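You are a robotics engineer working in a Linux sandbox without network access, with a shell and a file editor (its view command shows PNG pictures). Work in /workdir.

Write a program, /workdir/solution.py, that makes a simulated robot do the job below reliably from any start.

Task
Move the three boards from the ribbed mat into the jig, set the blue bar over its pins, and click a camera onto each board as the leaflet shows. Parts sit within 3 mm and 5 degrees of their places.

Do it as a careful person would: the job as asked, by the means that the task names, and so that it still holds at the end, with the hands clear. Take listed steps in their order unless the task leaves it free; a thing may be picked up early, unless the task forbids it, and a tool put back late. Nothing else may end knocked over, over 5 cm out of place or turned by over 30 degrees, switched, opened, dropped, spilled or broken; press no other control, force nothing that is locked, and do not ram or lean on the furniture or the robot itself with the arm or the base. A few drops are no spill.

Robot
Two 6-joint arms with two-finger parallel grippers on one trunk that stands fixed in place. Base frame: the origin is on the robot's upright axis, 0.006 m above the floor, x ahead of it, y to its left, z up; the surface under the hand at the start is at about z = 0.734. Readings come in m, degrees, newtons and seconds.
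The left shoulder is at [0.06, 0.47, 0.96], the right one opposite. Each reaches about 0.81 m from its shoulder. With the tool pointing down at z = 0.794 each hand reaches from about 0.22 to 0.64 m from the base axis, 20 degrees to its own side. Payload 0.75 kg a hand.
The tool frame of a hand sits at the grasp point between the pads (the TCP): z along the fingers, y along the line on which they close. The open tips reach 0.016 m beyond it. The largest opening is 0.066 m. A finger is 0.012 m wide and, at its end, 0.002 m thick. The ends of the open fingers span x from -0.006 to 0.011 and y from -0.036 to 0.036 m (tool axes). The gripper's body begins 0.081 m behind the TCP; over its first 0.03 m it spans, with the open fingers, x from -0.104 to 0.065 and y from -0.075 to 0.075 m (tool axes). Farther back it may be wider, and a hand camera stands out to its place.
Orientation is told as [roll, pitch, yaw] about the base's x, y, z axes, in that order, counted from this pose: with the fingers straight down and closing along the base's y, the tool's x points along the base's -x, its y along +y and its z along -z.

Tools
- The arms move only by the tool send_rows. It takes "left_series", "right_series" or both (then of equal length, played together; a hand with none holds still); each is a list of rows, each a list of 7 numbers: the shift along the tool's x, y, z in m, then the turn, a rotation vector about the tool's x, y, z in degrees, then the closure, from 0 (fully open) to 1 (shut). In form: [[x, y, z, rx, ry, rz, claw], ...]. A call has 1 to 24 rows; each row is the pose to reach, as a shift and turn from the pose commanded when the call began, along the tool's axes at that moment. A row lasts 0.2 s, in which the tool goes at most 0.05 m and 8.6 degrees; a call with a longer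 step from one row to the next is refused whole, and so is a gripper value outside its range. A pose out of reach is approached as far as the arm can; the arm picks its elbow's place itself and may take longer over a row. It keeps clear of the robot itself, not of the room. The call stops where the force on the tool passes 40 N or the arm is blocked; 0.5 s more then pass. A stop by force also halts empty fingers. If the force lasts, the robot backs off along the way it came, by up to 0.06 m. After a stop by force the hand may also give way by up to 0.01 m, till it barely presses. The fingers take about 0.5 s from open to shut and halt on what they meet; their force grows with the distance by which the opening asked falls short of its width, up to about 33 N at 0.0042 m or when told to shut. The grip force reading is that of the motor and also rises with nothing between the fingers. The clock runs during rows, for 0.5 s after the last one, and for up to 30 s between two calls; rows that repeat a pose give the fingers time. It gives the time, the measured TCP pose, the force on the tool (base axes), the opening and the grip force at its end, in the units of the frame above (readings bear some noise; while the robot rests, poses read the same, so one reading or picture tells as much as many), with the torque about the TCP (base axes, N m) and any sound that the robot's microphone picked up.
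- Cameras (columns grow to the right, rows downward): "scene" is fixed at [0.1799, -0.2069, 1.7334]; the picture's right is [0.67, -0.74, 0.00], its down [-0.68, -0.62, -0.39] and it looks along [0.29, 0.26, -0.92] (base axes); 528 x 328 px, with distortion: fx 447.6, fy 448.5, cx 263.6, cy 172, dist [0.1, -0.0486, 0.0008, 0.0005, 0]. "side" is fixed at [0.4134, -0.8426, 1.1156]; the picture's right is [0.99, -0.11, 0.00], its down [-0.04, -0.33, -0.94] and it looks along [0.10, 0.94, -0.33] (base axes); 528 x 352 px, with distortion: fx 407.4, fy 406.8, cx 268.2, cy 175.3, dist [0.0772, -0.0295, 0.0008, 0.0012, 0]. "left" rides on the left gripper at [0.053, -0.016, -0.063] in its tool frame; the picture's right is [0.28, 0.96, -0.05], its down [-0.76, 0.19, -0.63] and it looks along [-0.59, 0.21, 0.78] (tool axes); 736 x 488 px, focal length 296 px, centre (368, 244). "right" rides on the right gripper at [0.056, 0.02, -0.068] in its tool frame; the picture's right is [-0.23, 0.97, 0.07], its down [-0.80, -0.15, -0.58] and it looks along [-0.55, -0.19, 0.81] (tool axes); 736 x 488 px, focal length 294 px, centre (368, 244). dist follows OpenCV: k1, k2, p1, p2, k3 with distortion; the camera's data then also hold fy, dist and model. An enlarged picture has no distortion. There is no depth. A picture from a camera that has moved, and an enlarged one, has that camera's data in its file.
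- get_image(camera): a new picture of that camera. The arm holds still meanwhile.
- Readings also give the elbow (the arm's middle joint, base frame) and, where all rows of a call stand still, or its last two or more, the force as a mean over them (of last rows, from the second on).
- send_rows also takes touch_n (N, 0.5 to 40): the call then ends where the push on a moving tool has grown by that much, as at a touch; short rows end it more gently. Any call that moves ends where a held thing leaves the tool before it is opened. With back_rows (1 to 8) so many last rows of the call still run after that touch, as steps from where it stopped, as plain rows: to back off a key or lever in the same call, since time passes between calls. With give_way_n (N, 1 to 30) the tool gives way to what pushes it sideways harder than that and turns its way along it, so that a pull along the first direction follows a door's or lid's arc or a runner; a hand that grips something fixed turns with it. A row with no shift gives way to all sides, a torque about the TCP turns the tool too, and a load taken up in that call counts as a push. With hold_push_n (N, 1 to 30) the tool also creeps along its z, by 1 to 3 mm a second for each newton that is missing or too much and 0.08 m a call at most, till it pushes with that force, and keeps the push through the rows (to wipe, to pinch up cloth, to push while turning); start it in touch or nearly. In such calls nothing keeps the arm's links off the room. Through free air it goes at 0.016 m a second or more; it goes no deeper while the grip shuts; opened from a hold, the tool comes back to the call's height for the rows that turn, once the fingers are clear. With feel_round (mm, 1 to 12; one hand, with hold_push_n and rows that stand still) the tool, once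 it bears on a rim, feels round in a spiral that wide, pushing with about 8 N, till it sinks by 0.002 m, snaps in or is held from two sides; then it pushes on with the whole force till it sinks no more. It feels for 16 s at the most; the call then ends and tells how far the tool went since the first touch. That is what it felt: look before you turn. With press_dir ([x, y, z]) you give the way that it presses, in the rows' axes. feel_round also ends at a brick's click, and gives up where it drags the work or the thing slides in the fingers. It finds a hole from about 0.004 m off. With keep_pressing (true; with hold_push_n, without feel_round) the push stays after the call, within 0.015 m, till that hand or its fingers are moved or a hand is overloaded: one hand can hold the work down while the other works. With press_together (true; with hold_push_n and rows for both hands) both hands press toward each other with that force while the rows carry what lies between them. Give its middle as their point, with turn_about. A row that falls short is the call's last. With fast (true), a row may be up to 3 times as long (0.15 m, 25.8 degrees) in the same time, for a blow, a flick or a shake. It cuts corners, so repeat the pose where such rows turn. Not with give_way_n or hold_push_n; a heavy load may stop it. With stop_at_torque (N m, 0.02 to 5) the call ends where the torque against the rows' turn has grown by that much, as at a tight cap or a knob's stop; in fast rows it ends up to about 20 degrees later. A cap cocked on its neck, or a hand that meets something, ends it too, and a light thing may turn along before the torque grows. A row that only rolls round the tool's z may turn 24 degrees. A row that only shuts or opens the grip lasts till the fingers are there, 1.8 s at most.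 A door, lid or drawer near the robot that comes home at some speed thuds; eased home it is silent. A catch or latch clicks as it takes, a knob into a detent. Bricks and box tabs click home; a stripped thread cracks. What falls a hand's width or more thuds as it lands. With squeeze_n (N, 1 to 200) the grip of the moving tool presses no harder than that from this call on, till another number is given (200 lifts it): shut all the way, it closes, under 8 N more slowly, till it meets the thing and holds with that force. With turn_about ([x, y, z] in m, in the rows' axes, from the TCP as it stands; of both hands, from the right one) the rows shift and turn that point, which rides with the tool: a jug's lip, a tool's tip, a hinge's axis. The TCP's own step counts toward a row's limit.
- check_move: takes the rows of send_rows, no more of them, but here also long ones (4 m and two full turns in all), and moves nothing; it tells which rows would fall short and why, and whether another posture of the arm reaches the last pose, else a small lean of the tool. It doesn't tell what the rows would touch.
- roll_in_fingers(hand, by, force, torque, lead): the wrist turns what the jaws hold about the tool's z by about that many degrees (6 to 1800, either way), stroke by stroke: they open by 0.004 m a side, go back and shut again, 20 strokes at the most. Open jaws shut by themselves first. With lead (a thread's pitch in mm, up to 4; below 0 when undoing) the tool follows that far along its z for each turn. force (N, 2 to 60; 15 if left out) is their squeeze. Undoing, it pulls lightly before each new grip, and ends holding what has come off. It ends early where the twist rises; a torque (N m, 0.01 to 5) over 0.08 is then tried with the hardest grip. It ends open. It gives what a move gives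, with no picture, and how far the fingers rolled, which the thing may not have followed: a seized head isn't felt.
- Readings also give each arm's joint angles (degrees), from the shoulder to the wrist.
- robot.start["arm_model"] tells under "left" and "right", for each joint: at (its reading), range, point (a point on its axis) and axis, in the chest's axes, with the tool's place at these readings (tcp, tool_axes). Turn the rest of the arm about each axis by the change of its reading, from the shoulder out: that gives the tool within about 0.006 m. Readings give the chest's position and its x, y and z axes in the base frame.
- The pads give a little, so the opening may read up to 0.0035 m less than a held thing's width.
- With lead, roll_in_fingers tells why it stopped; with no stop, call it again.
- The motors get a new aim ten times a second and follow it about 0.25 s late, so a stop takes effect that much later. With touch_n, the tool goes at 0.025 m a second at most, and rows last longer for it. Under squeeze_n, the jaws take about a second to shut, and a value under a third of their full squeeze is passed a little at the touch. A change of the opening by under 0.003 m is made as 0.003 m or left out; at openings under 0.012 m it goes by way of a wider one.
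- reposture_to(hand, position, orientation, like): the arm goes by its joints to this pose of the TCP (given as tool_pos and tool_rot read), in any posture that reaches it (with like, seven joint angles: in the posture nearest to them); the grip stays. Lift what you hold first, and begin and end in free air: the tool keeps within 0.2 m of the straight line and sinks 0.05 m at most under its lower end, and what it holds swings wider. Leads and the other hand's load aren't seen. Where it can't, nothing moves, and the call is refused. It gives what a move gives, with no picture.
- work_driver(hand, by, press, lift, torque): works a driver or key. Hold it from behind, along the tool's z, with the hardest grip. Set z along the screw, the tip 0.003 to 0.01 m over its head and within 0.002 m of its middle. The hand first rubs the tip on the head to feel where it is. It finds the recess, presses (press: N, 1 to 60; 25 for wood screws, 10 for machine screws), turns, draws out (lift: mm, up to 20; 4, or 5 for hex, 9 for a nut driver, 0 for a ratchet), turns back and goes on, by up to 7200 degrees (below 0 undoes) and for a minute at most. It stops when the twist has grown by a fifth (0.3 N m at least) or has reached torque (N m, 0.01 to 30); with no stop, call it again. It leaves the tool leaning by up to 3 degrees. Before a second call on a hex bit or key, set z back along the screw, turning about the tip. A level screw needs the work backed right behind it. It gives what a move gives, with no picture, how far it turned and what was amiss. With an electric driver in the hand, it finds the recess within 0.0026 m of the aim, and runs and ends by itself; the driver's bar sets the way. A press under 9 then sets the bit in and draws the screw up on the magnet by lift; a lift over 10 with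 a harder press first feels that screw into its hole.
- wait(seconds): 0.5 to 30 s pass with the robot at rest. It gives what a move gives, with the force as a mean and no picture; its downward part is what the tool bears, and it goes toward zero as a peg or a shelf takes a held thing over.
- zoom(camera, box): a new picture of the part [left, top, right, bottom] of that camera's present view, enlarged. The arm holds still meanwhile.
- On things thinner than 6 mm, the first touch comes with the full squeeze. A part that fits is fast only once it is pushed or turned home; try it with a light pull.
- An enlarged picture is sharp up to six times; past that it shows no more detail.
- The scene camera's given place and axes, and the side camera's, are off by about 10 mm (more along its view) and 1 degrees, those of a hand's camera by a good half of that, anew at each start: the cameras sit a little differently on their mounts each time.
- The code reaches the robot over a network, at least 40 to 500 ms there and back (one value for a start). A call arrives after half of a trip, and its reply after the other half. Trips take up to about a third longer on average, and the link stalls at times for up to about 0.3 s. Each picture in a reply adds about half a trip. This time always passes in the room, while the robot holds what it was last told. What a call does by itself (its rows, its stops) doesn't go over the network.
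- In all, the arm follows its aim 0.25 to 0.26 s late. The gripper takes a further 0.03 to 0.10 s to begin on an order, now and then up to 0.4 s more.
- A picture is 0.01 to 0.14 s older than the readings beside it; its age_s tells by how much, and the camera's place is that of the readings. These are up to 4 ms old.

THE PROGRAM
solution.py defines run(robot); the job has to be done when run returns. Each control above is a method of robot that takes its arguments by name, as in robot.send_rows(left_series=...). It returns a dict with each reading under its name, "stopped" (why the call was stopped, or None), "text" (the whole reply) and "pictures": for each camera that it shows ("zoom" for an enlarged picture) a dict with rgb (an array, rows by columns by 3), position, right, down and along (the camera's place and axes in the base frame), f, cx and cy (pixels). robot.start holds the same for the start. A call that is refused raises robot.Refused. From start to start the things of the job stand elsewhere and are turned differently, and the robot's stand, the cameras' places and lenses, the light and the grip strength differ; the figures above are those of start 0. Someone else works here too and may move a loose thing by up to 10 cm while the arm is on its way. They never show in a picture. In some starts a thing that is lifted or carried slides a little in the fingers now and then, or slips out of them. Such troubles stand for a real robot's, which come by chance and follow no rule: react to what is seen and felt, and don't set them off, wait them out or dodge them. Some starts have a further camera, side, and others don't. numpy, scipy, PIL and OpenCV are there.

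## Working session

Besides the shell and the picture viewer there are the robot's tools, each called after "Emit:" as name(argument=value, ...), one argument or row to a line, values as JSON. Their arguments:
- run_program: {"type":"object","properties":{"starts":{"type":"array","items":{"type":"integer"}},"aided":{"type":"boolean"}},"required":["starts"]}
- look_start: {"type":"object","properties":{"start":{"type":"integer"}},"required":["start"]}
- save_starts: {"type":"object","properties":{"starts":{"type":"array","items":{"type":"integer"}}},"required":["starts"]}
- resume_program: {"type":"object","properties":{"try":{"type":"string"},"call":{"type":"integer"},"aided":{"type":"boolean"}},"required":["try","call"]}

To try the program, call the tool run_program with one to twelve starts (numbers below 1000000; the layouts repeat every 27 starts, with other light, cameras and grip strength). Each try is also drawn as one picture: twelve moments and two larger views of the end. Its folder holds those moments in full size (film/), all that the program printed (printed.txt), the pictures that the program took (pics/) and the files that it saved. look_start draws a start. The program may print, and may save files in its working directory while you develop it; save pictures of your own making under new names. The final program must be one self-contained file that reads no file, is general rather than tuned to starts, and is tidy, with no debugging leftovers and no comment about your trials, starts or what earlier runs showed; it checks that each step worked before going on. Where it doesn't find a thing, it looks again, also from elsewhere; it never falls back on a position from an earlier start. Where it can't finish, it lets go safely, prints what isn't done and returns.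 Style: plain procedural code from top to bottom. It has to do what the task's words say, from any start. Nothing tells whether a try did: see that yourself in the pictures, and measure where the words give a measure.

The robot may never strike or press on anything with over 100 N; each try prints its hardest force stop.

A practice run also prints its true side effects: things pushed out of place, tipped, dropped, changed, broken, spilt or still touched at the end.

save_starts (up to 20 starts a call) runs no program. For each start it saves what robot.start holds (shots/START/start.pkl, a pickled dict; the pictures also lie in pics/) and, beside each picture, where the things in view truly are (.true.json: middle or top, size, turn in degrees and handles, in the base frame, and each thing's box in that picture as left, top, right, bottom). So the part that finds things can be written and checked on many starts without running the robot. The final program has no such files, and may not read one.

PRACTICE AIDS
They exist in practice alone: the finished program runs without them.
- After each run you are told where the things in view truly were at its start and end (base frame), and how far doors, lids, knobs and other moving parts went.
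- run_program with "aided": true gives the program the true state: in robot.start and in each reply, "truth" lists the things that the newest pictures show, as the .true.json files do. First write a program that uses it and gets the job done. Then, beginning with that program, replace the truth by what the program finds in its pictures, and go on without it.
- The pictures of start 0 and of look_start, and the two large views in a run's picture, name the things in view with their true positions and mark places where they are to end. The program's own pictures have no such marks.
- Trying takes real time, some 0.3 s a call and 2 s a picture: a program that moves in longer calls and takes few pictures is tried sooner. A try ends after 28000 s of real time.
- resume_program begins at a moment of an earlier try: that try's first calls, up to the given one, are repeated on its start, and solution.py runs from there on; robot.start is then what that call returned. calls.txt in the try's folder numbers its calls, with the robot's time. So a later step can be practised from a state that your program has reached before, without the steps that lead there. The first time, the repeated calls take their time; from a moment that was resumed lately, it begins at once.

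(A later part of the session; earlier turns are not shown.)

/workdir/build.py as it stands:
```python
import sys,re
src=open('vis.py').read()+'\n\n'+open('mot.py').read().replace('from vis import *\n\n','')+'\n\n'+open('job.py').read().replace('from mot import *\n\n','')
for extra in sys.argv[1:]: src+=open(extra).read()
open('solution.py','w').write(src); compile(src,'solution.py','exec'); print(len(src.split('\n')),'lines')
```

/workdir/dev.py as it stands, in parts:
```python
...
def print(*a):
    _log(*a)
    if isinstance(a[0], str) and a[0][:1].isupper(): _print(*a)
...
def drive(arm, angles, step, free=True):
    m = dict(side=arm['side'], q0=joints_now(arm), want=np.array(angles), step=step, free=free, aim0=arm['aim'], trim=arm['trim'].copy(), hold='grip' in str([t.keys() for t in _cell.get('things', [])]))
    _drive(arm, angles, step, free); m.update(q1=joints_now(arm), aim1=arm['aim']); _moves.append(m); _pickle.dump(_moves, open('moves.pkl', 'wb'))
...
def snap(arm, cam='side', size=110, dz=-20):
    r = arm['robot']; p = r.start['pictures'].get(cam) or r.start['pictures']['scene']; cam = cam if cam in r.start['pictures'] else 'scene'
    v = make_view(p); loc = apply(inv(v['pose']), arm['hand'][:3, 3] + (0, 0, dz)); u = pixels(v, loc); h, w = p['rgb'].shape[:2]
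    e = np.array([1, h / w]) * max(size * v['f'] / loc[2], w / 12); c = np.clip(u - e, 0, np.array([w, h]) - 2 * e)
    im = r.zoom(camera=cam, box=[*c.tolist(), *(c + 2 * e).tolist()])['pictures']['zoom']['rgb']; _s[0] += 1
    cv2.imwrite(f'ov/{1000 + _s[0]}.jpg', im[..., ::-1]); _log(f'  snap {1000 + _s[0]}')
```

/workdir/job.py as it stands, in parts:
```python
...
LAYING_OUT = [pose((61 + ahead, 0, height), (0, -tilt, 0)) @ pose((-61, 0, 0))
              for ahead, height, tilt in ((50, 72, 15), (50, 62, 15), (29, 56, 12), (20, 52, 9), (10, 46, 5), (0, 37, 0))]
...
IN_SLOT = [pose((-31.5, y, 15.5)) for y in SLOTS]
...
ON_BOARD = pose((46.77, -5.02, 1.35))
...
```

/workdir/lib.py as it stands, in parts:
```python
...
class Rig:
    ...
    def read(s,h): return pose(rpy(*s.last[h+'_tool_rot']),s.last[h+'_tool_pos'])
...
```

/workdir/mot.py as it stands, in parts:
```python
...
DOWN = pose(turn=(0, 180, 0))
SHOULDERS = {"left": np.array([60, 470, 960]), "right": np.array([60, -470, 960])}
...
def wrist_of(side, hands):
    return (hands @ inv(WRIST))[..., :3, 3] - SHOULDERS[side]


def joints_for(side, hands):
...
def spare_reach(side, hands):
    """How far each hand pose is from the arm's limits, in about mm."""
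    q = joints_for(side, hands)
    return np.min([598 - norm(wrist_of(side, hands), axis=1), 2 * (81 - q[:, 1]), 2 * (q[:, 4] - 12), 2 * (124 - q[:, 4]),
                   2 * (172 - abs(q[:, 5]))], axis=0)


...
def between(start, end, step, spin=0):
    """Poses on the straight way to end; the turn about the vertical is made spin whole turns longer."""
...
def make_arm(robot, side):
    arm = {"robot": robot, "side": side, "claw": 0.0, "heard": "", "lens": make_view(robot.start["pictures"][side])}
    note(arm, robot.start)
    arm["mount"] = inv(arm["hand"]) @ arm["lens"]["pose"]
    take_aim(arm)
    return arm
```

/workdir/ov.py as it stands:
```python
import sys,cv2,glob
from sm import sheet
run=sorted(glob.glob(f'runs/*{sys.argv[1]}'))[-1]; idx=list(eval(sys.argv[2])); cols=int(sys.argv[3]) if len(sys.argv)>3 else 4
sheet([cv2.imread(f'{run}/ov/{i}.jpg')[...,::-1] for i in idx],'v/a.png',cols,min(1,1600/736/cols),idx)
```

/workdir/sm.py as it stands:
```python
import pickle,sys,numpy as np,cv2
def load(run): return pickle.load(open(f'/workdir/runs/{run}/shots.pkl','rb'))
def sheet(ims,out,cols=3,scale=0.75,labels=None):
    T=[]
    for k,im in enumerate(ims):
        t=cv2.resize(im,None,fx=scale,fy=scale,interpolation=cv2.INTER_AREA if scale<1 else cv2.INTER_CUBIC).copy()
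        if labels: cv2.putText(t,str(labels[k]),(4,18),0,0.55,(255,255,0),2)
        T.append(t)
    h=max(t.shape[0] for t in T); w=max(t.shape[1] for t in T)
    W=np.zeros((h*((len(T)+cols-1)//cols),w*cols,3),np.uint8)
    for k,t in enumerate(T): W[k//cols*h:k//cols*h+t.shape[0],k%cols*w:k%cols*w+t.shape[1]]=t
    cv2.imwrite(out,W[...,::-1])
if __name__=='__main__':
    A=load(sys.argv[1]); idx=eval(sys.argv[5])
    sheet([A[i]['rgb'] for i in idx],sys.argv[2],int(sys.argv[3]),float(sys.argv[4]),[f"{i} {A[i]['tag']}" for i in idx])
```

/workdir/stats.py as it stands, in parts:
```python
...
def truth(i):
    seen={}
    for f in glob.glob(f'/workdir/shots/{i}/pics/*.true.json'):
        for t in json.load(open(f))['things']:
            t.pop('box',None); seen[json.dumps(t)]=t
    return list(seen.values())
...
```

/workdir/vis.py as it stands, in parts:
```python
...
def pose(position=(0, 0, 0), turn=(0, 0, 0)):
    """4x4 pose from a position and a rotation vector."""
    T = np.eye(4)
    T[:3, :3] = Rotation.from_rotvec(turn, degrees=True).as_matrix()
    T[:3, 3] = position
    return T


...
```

```bash
cd /workdir && cat > feas2.py <<'E'
from job import *
import pickle
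J=pickle.load(open('jigs.pkl','rb'))
def table(point, seatsf, extra):
  for i,(x,y,yaw,z) in enumerate(J):
    jig=pose((x*1000,y*1000,z*1000+8),(0,0,yaw))
    for k,seat in enumerate(seatsf):
        res=[]
        for side in SHOULDERS:
            for flip in (0,1):
                for lean in range(-20,61,5):
                    g=pose(point)@pose(turn=(0,-lean,0))@pose(turn=(0,0,180*flip))@DOWN
                    st=np.array([jig@seat@s@g for s in [np.eye(4)]+extra])
                    res.append((spare_reach(side,st).min(),side,flip,lean,norm(wrist_of(side,st),axis=1).round(),joints_for(side,st)[:,1].round()))
        b=max(res,key=lambda r:r[0])
        if b[0]<12:
            print(i,k,[(r[1][0],r[2],r[3],round(r[0]),r[4],r[5]) for r in res if r[1]==b[1] and r[2]==1 and r[3] in(35,45)])
np.set_printoptions(suppress=True,precision=0)
table((24,0,-2.5),IN_SLOT,LAYING_OUT[:2]); print()
table((0,0,2),[s@ON_BOARD for s in IN_SLOT],[pose((0,0,28))])
E
python feas2.py | sed 's/array//g'; python -c "
import pickle;s=pickle.load(open('shots/0/start.pkl','rb'));print([j['range'] for j in s['arm_model']['left']['joints']] if 'joints' in s['arm_model']['left'] else s['arm_model']['left'])"
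```

```text
0 0 [('r', 1, 35, -13, ([596., 604., 604.]), ([83., 86., 87.])), ('r', 1, 45, 0, ([575., 588., 589.]), ([77., 80., 81.]))]
1 1 [('r', 1, 35, -6, ([594., 602., 602.]), ([80., 83., 84.])), ('r', 1, 45, 4, ([575., 587., 587.]), ([76., 78., 79.]))]
3 1 [('r', 1, 35, -23, ([606., 613., 613.]), ([92., 90., 91.])), ('r', 1, 45, -11, ([589., 600., 600.]), ([82., 85., 86.]))]
4 1 [('l', 1, 35, -1, ([592., 598., 598.]), ([80., 80., 81.])), ('l', 1, 45, 3, ([578., 587., 587.]), ([77., 78., 80.]))]
5 1 [('r', 1, 35, 0, ([588., 595., 595.]), ([79., 80., 81.])), ('r', 1, 45, 5, ([571., 582., 582.]), ([76., 77., 79.]))]
13 1 [('l', 1, 35, -21, ([605., 611., 611.]), ([90., 90., 91.])), ('l', 1, 45, -11, ([590., 599., 600.]), ([82., 85., 86.]))]
15 1 [('l', 1, 35, -18, ([604., 611., 611.]), ([87., 89., 90.])), ('l', 1, 45, -5, ([585., 597., 597.]), ([79., 82., 83.]))]
15 2 [('r', 1, 35, 5, ([585., 593., 593.]), ([77., 77., 78.])), ('r', 1, 45, 10, ([566., 578., 578.]), ([73., 75., 76.]))]
24 0 [('r', 1, 35, -21, ([605., 612., 612.]), ([91., 91., 92.])), ('r', 1, 45, -10, ([587., 598., 599.]), ([81., 85., 86.]))]
26 1 [('r', 1, 35, -22, ([609., 617., 617.]), ([92., 90., 91.])), ('r', 1, 45, -15, ([591., 602., 603.]), ([82., 87., 88.]))]

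0 0 [('r', 1, 35, -22, ([611., 611.]), ([92., 90.])), ('r', 1, 45, -1, ([590., 588.]), ([81., 78.]))]
1 0 [('l', 1, 35, 3, ([594., 594.]), ([79., 77.])), ('l', 1, 45, 11, ([576., 576.]), ([76., 73.]))]
1 1 [('r', 1, 35, -20, ([608., 609.]), ([91., 88.])), ('r', 1, 45, 4, ([588., 587.]), ([79., 76.]))]
3 1 [('r', 1, 35, -22, ([618., 617.]), ([92., 89.])), ('r', 1, 45, -10, ([600., 598.]), ([86., 83.]))]
4 1 [('r', 1, 35, -21, ([614., 614.]), ([91., 89.])), ('r', 1, 45, -4, ([595., 594.]), ([83., 80.]))]
5 1 [('r', 1, 35, -7, ([600., 600.]), ([84., 81.])), ('r', 1, 45, 5, ([582., 580.]), ([79., 75.]))]
13 1 [('l', 1, 35, -25, ([623., 623.]), ([92., 90.])), ('l', 1, 45, -27, ([607., 605.]), ([94., 89.]))]
15 1 [('l', 1, 35, -25, ([623., 623.]), ([91., 88.])), ('l', 1, 45, -16, ([604., 603.]), ([89., 85.]))]
15 2 [('r', 1, 35, -2, ([598., 598.]), ([82., 79.])), ('r', 1, 45, 10, ([578., 577.]), ([76., 73.]))]
24 0 [('r', 1, 35, -23, ([618., 617.]), ([92., 90.])), ('r', 1, 45, -11, ([599., 597.]), ([86., 83.]))]
26 1 [('r', 1, 35, -24, ([622., 622.]), ([92., 89.])), ('r', 1, 45, -15, ([603., 601.]), ([88., 84.]))]
{'at': [51.06, 13.05, 0.0, 82.27, 0.01, 86.01, 50.86], 'range': [[-175.0, 175.0], [-104.0, 70.0], [0.0, 0.0], [2.0, 178.0], [-175.0, 175.0], [-105.0, 126.0], [-175.0, 175.0]], 'point': [[0.06, 0.47, -0.0481], [0.06, 0.47, 0.0], [0.06, 0.47, 0.0], [0.139, 0.3722, 0.2788], [0.2642, 0.2173, 0.2603], [0.3268, 0.1399, 0.251], [0.3252, 0.1417, 0.1463]], 'axis': [[0.0, 0.0, -1.0], [0.7778, 0.6285, 0.0], [0.0, 0.0, 0.0], [0.7778, 0.6285, 0.0], [-0.6258, 0.7745, 0.0926], [0.7778, 0.6285, -0.0002], [0.0146, -0.0178, 0.9997]], 'slides': [False, False, False, False, False, False, False], 'tcp': [0.3239, 0.1434, 0.0514], 'tool_axes': [[-0.9999, 0.0025, 0.0138], [0.0027, 0.9998, 0.0177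], [-0.0138, 0.0178, -0.9997]]}
```

```bash
cd /workdir
ls runs/018_start0/film runs/017_start0/ov | head -60; python - <<'E'
import cv2,glob
from sm import sheet
fs=sorted(glob.glob('runs/018_start0/film/*'))
print([ (f,cv2.imread(f).shape) for f in fs][-3:])
E
```

```text
runs/017_start0/ov:
1.jpg
1.pkl
10.jpg
10.pkl
1001.jpg
1002.jpg
1003.jpg
1004.jpg
1005.jpg
1006.jpg
1007.jpg
1008.jpg
11.jpg
11.pkl
12.jpg
12.pkl
13.jpg
13.pkl
14.jpg
14.pkl
15.jpg
15.pkl
16.jpg
16.pkl
17.jpg
17.pkl
18.jpg
18.pkl
19.jpg
19.pkl
2.jpg
2.pkl
20.jpg
20.pkl
21.jpg
21.pkl
22.jpg
22.pkl
23.jpg
23.pkl
24.jpg
24.pkl
3.jpg
3.pkl
4.jpg
4.pkl
5.jpg
5.pkl
6.jpg
6.pkl
7.jpg
7.pkl
8.jpg
8.pkl
9.jpg
9.pkl

runs/018_start0/film:
00_0s.png
[('runs/018_start0/film/09_125s.png', (400, 640, 3)), ('runs/018_start0/film/10_150s.png', (400, 640, 3)), ('runs/018_start0/film/11_158s.png', (400, 640, 3))]
```

View /workdir/runs/018_start0/film.png

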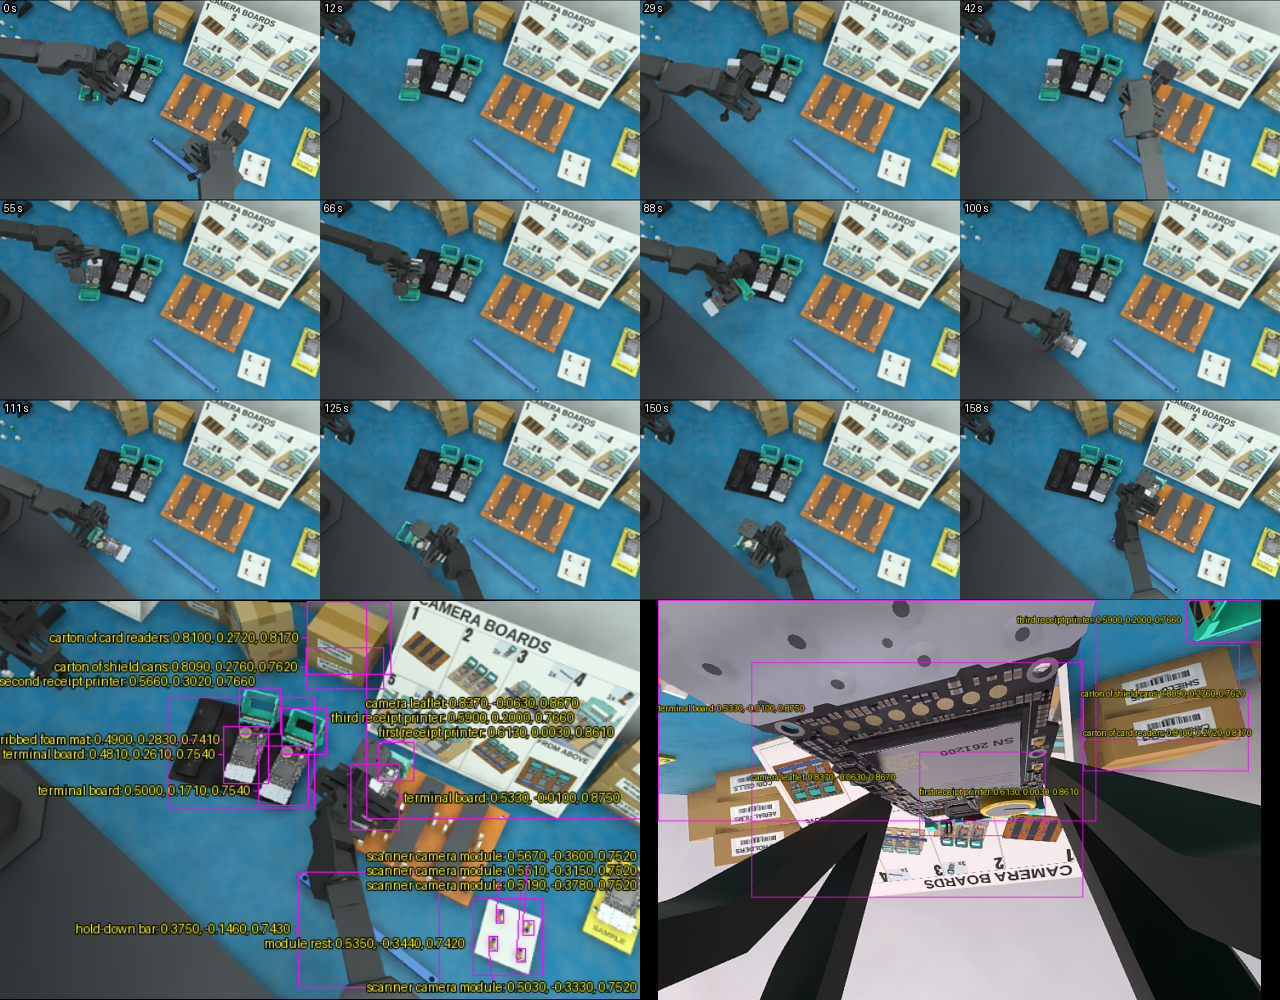

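```bash
cd /workdir && cat > x.py <<'E'


def _run(robot):
    arms = {s: make_arm(robot, s) for s in SHOULDERS}
    a = arms['right']
    for goal in (pose((400, -330, 900)) @ DOWN, pose((400, -330, 900), (0, 0, 90)) @ DOWN, pose((400, -330, 900), (0, 0, -90)) @ DOWN):
        drive(a, joints_for('right', np.array(between(a['hand'], goal, 30))), 45)
        snap(a, size=170, dz=100)
E
python build.py dev.py x.py
```

```text
870 lines
```

Emit:
run_program(
  starts=[0],
)

```text
start 0: the program ran to its end; ended at 17 s after 9 calls; force stops 0; side effects: none; picture: runs/019_start0/film.png
truly, at the start (base frame, m): terminal board middle [0.418, 0.369, 0.754], turned 130.0 degrees; terminal board middle [0.481, 0.261, 0.754], turned -63.0 degrees; terminal board middle [0.5, 0.171, 0.754], turned -72.0 degrees; hold-down bar middle [0.375, -0.146, 0.743], turned 93.0 degrees; scanner camera module middle [0.503, -0.333, 0.752], turned -68.0 degrees; scanner camera module middle [0.519, -0.378, 0.752], turned -57.0 degrees; scanner camera module middle [0.551, -0.315, 0.752], turned -69.0 degrees; scanner camera module middle [0.567, -0.36, 0.752], turned 95.0 degrees; first receipt printer middle [0.343, 0.309, 0.759], turned to -12.9 degrees (shut 0.0, open 40.0); module rest middle [0.535, -0.344, 0.742], turned -70.0 degrees; ribbed foam mat middle [0.49, 0.283, 0.741], turned -63.0 degrees; third receipt printer middle [0.59, 0.2, 0.766], turned to 0.0 degrees (shut 0.0, open 40.0); second receipt printer middle [0.566, 0.302, 0.766], turned to 0.0 degrees (shut 0.0, open 40.0)
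truly, at the end (base frame, m): terminal board middle [0.418, 0.369, 0.754], turned 130.0 degrees; terminal board middle [0.481, 0.261, 0.754], turned -63.0 degrees; terminal board middle [0.5, 0.171, 0.754], turned -72.0 degrees; hold-down bar middle [0.375, -0.146, 0.743], turned 93.0 degrees; scanner camera module middle [0.503, -0.333, 0.752], turned -68.0 degrees; scanner camera module middle [0.519, -0.378, 0.752], turned -57.0 degrees; scanner camera module middle [0.551, -0.315, 0.752], turned -69.0 degrees; scanner camera module middle [0.567, -0.36, 0.752], turned 95.0 degrees; module rest middle [0.535, -0.344, 0.742], turned -70.0 degrees; first receipt printer middle [0.343, 0.309, 0.759], turned to -12.9 degrees (shut 0.0, open 40.0); ribbed foam mat middle [0.49, 0.283, 0.741], turned -63.0 degrees; third receipt printer middle [0.59, 0.2, 0.766], turned to 0.0 degrees (shut 0.0, open 40.0); second receipt printer middle [0.566, 0.302, 0.766], turned to 0.0 degrees (shut 0.0, open 40.0)
truly, parts that move: first receipt printer turns from 0 (shut) to 40 (open) degrees: -12.9 at the start, -12.9 to -12.9 on the way, -12.9 at the end; third receipt printer turns from 0 (shut) to 40 (open) degrees: 0 at the start, 0 to 0 on the way, 0 at the end; second receipt printer turns from 0 (shut) to 40 (open) degrees: 0 at the start, 0 to 0 on the way, 0 at the end
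real 7 cpu 0
```

```bash
cd /workdir && python ov.py start0 "(1001,1002,1003)" 3
```

```text
(no output)
```

View /workdir/v/a.png

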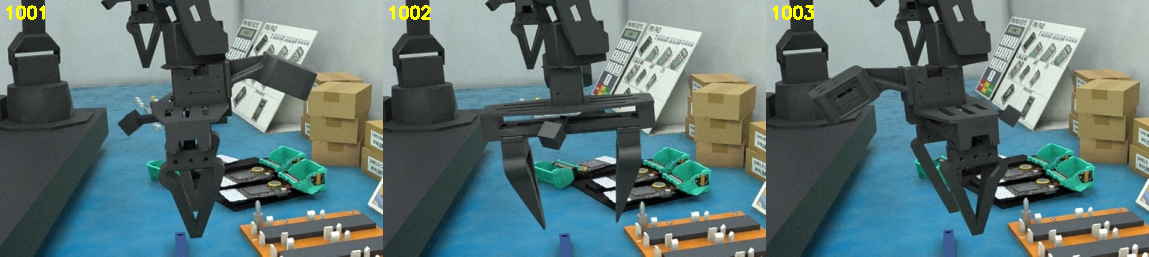

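```bash
cd /workdir && python - <<'E'
import cv2,glob,json,numpy as np
from sm import sheet
ims=[cv2.imread(f'runs/019_start0/ov/{i}.jpg')[...,::-1] for i in (1001,1002,1003)]
print(ims[0].shape)
ims=[np.clip((im/255.)**0.55*255,0,255).astype(np.uint8) for im in ims]
ims=[cv2.resize(im[60:,60:470],None,fx=1.6,fy=1.6,interpolation=cv2.INTER_CUBIC) for im in ims]
cv2.imwrite('v/a.png',np.hstack(ims)[...,::-1])
print(sorted(glob.glob('runs/019_start0/pics/*.json')))
for f in sorted(glob.glob('runs/019_start0/pics/*zoom*.json')): print(open(f).read()[:500])
E
```

```text
(354, 528, 3)
['runs/019_start0/pics/000_left.json', 'runs/019_start0/pics/000_right.json', 'runs/019_start0/pics/000_scene.json', 'runs/019_start0/pics/000_side.json', 'runs/019_start0/pics/004_zoom.json', 'runs/019_start0/pics/007_zoom.json', 'runs/019_start0/pics/011_zoom.json']
{"position": [0.4134, -0.8426, 1.1156], "right": [0.9939, -0.1099, 0.0], "down": [-0.036, -0.3251, -0.945], "along": [0.1039, 0.9393, -0.3271], "f": 812.7, "cx": 371.2, "cy": 266.5, "age_s": 0.114}
{"position": [0.4134, -0.8426, 1.1156], "right": [0.9939, -0.1099, 0.0], "down": [-0.036, -0.3251, -0.945], "along": [0.1039, 0.9393, -0.3271], "f": 812.2, "cx": 372.9, "cy": 268.2, "age_s": 0.094}
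{"position": [0.4134, -0.8426, 1.1156], "right": [0.9939, -0.1099, 0.0], "down": [-0.036, -0.3251, -0.945], "along": [0.1039, 0.9393, -0.3271], "f": 812.4, "cx": 374.0, "cy": 262.9, "age_s": 0.061}
```

View /workdir/v/a.png

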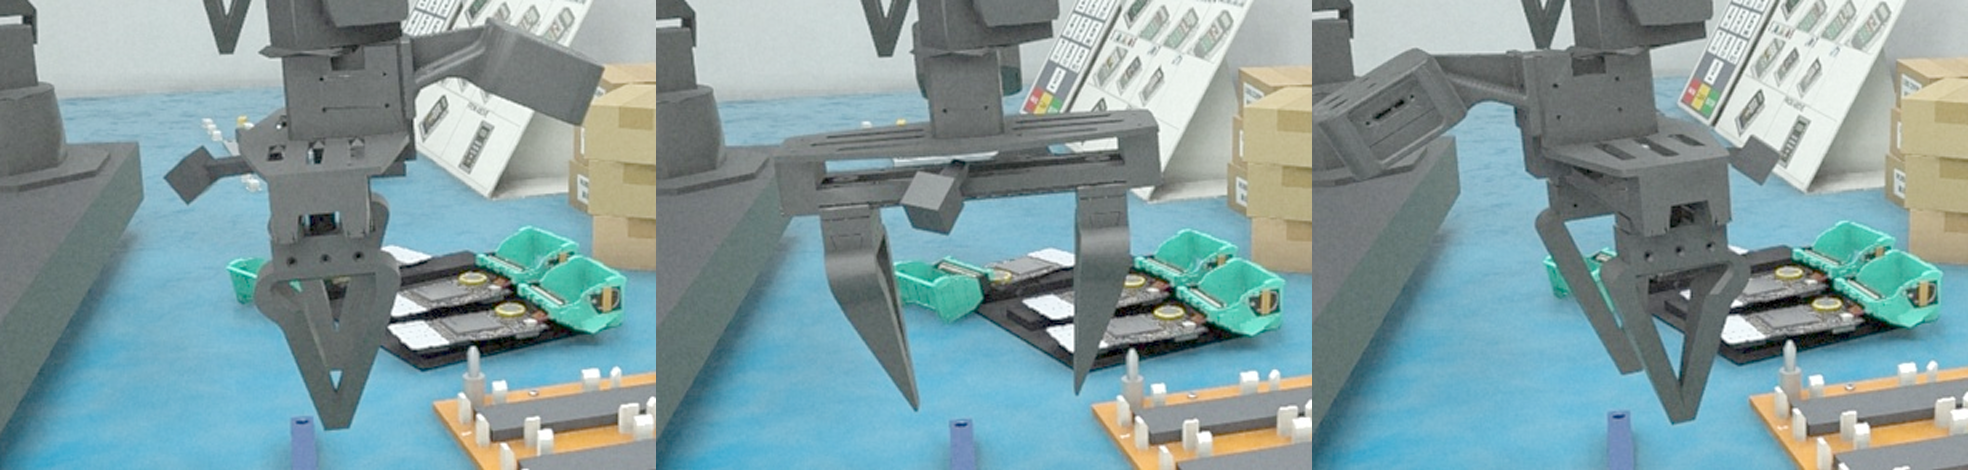

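```bash
cd /workdir
python - <<'E'
from stats import truth
import os,collections
c=collections.Counter()
for i in sorted(map(int,os.listdir('shots'))):
    for t in truth(i):
        if 'tilt' in t: c[t['name'],t['tilt']]+=1
print(c)
for i in range(27):
    T=truth(i)
    print(i,[(round(t['centre'][0]*1000),round(t['centre'][1]*1000),int(t['yaw'])) for n in ('terminal board','hold-down bar','module rest') for t in T if t['name']==n])
E
```

```text
Counter({('scanner camera module', 0): 135, ('terminal board', 0): 100, ('hold-down bar', 0): 34, ('module rest', 0): 30, ('ribbed foam mat', 0): 30, ('camera leaflet', 0): 3, ('carton of sim holders', 0): 3, ('terminal board', 6): 2, ('carton of aerial films', 0): 1})
0 [(418, 369, 130), (481, 261, -63), (500, 171, -72), (375, -146, 93), (535, -344, -70)]
1 [(411, 338, -77), (417, 236, 95), (432, 141, -83), (378, -149, -116)]
2 [(563, 262, -89), (557, 159, 68), (534, 57, 75), (368, 8, 93), (399, -373, -88)]
3 [(490, 364, -77), (506, 283, 112), (564, 165, 97), (355, -35, 102), (499, -303, -108)]
4 [(461, 450, 119), (493, 359, 114), (524, 255, -44), (333, 98, -89), (563, -233, -108)]
5 [(403, 427, 129), (457, 343, 120), (516, 266, 123), (399, -64, -86), (516, -268, -47)]
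6 [(508, 247, 86), (494, 163, -91), (475, 69, 80), (433, -313, 140), (610, -456, -107)]
7 [(425, 294, 75), (429, 200, 91), (425, 100, 95), (389, -327, -84), (545, -400, -89)]
8 [(383, 241, 82), (390, 158, 90), (372, 79, -91), (372, -268, -55), (585, -445, -81)]
9 [(566, 341, 71), (558, 234, 69), (519, 149, 83), (358, -275, -11), (422, -389, -46)]
10 [(471, 200, 89), (457, 100, 87), (474, -5, 106), (243, -226, -107), (532, -472, -65)]
11 [(495, 341, 73), (471, 247, 100), (466, 154, -87), (342, -108, 53), (453, -305, -95)]
12 [(528, 283, 75), (546, 175, 81), (539, 96, 82), (348, 104, 75), (534, -412, -124)]
13 [(431, 408, 102), (494, 324, 93), (504, 249, -85), (329, -70, -32), (460, -284, -99)]
14 [(518, 286, 64), (489, 171, 72), (432, 88, 80), (352, -240, 71), (505, -422, -84)]
15 [(469, 460, 101), (478, 382, 101), (511, 270, 93), (341, -12, -106), (479, -226, -95)]
16 [(532, 316, 94), (530, 200, -86), (521, 104, 79), (305, -229, -84), (484, -360, -76)]
17 [(622, 333, 66), (611, 256, 69), (573, 149, 69), (322, -106, 73)]
18 [(542, 242, 50), (498, 162, -135), (446, 94, -132), (367, -320, 92), (592, -444, -91)]
19 [(577, 315, 63), (566, 224, 82), (567, 120, -86), (298, -53, 36), (573, -297, -103)]
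20 [(469, 413, 80), (458, 315, 81), (470, 198, -97), (313, -39, -76), (486, -275, -66)]
21 [(466, 261, 80), (466, 170, 88), (475, 61, 96), (355, -304, -102), (473, -424, -108)]
22 [(482, 271, -90), (462, 185, 88), (486, 76, -88), (354, -195, 99), (455, -392, -151)]
23 [(619, 233, -133), (542, 173, 33), (484, 77, 42), (360, -241, 93), (455, -453, -128)]
24 [(527, 359, 95), (563, 250, 99), (544, 154, -71), (380, -60, -93), (459, -310, -138)]
25 [(507, 274, 63), (464, 189, 81), (466, 77, 82), (332, -301, 74), (512, -434, -71)]
26 [(376, 375, 92), (395, 284, 99), (418, 162, 111), (406, -52, -87), (514, -291, -71)]
```

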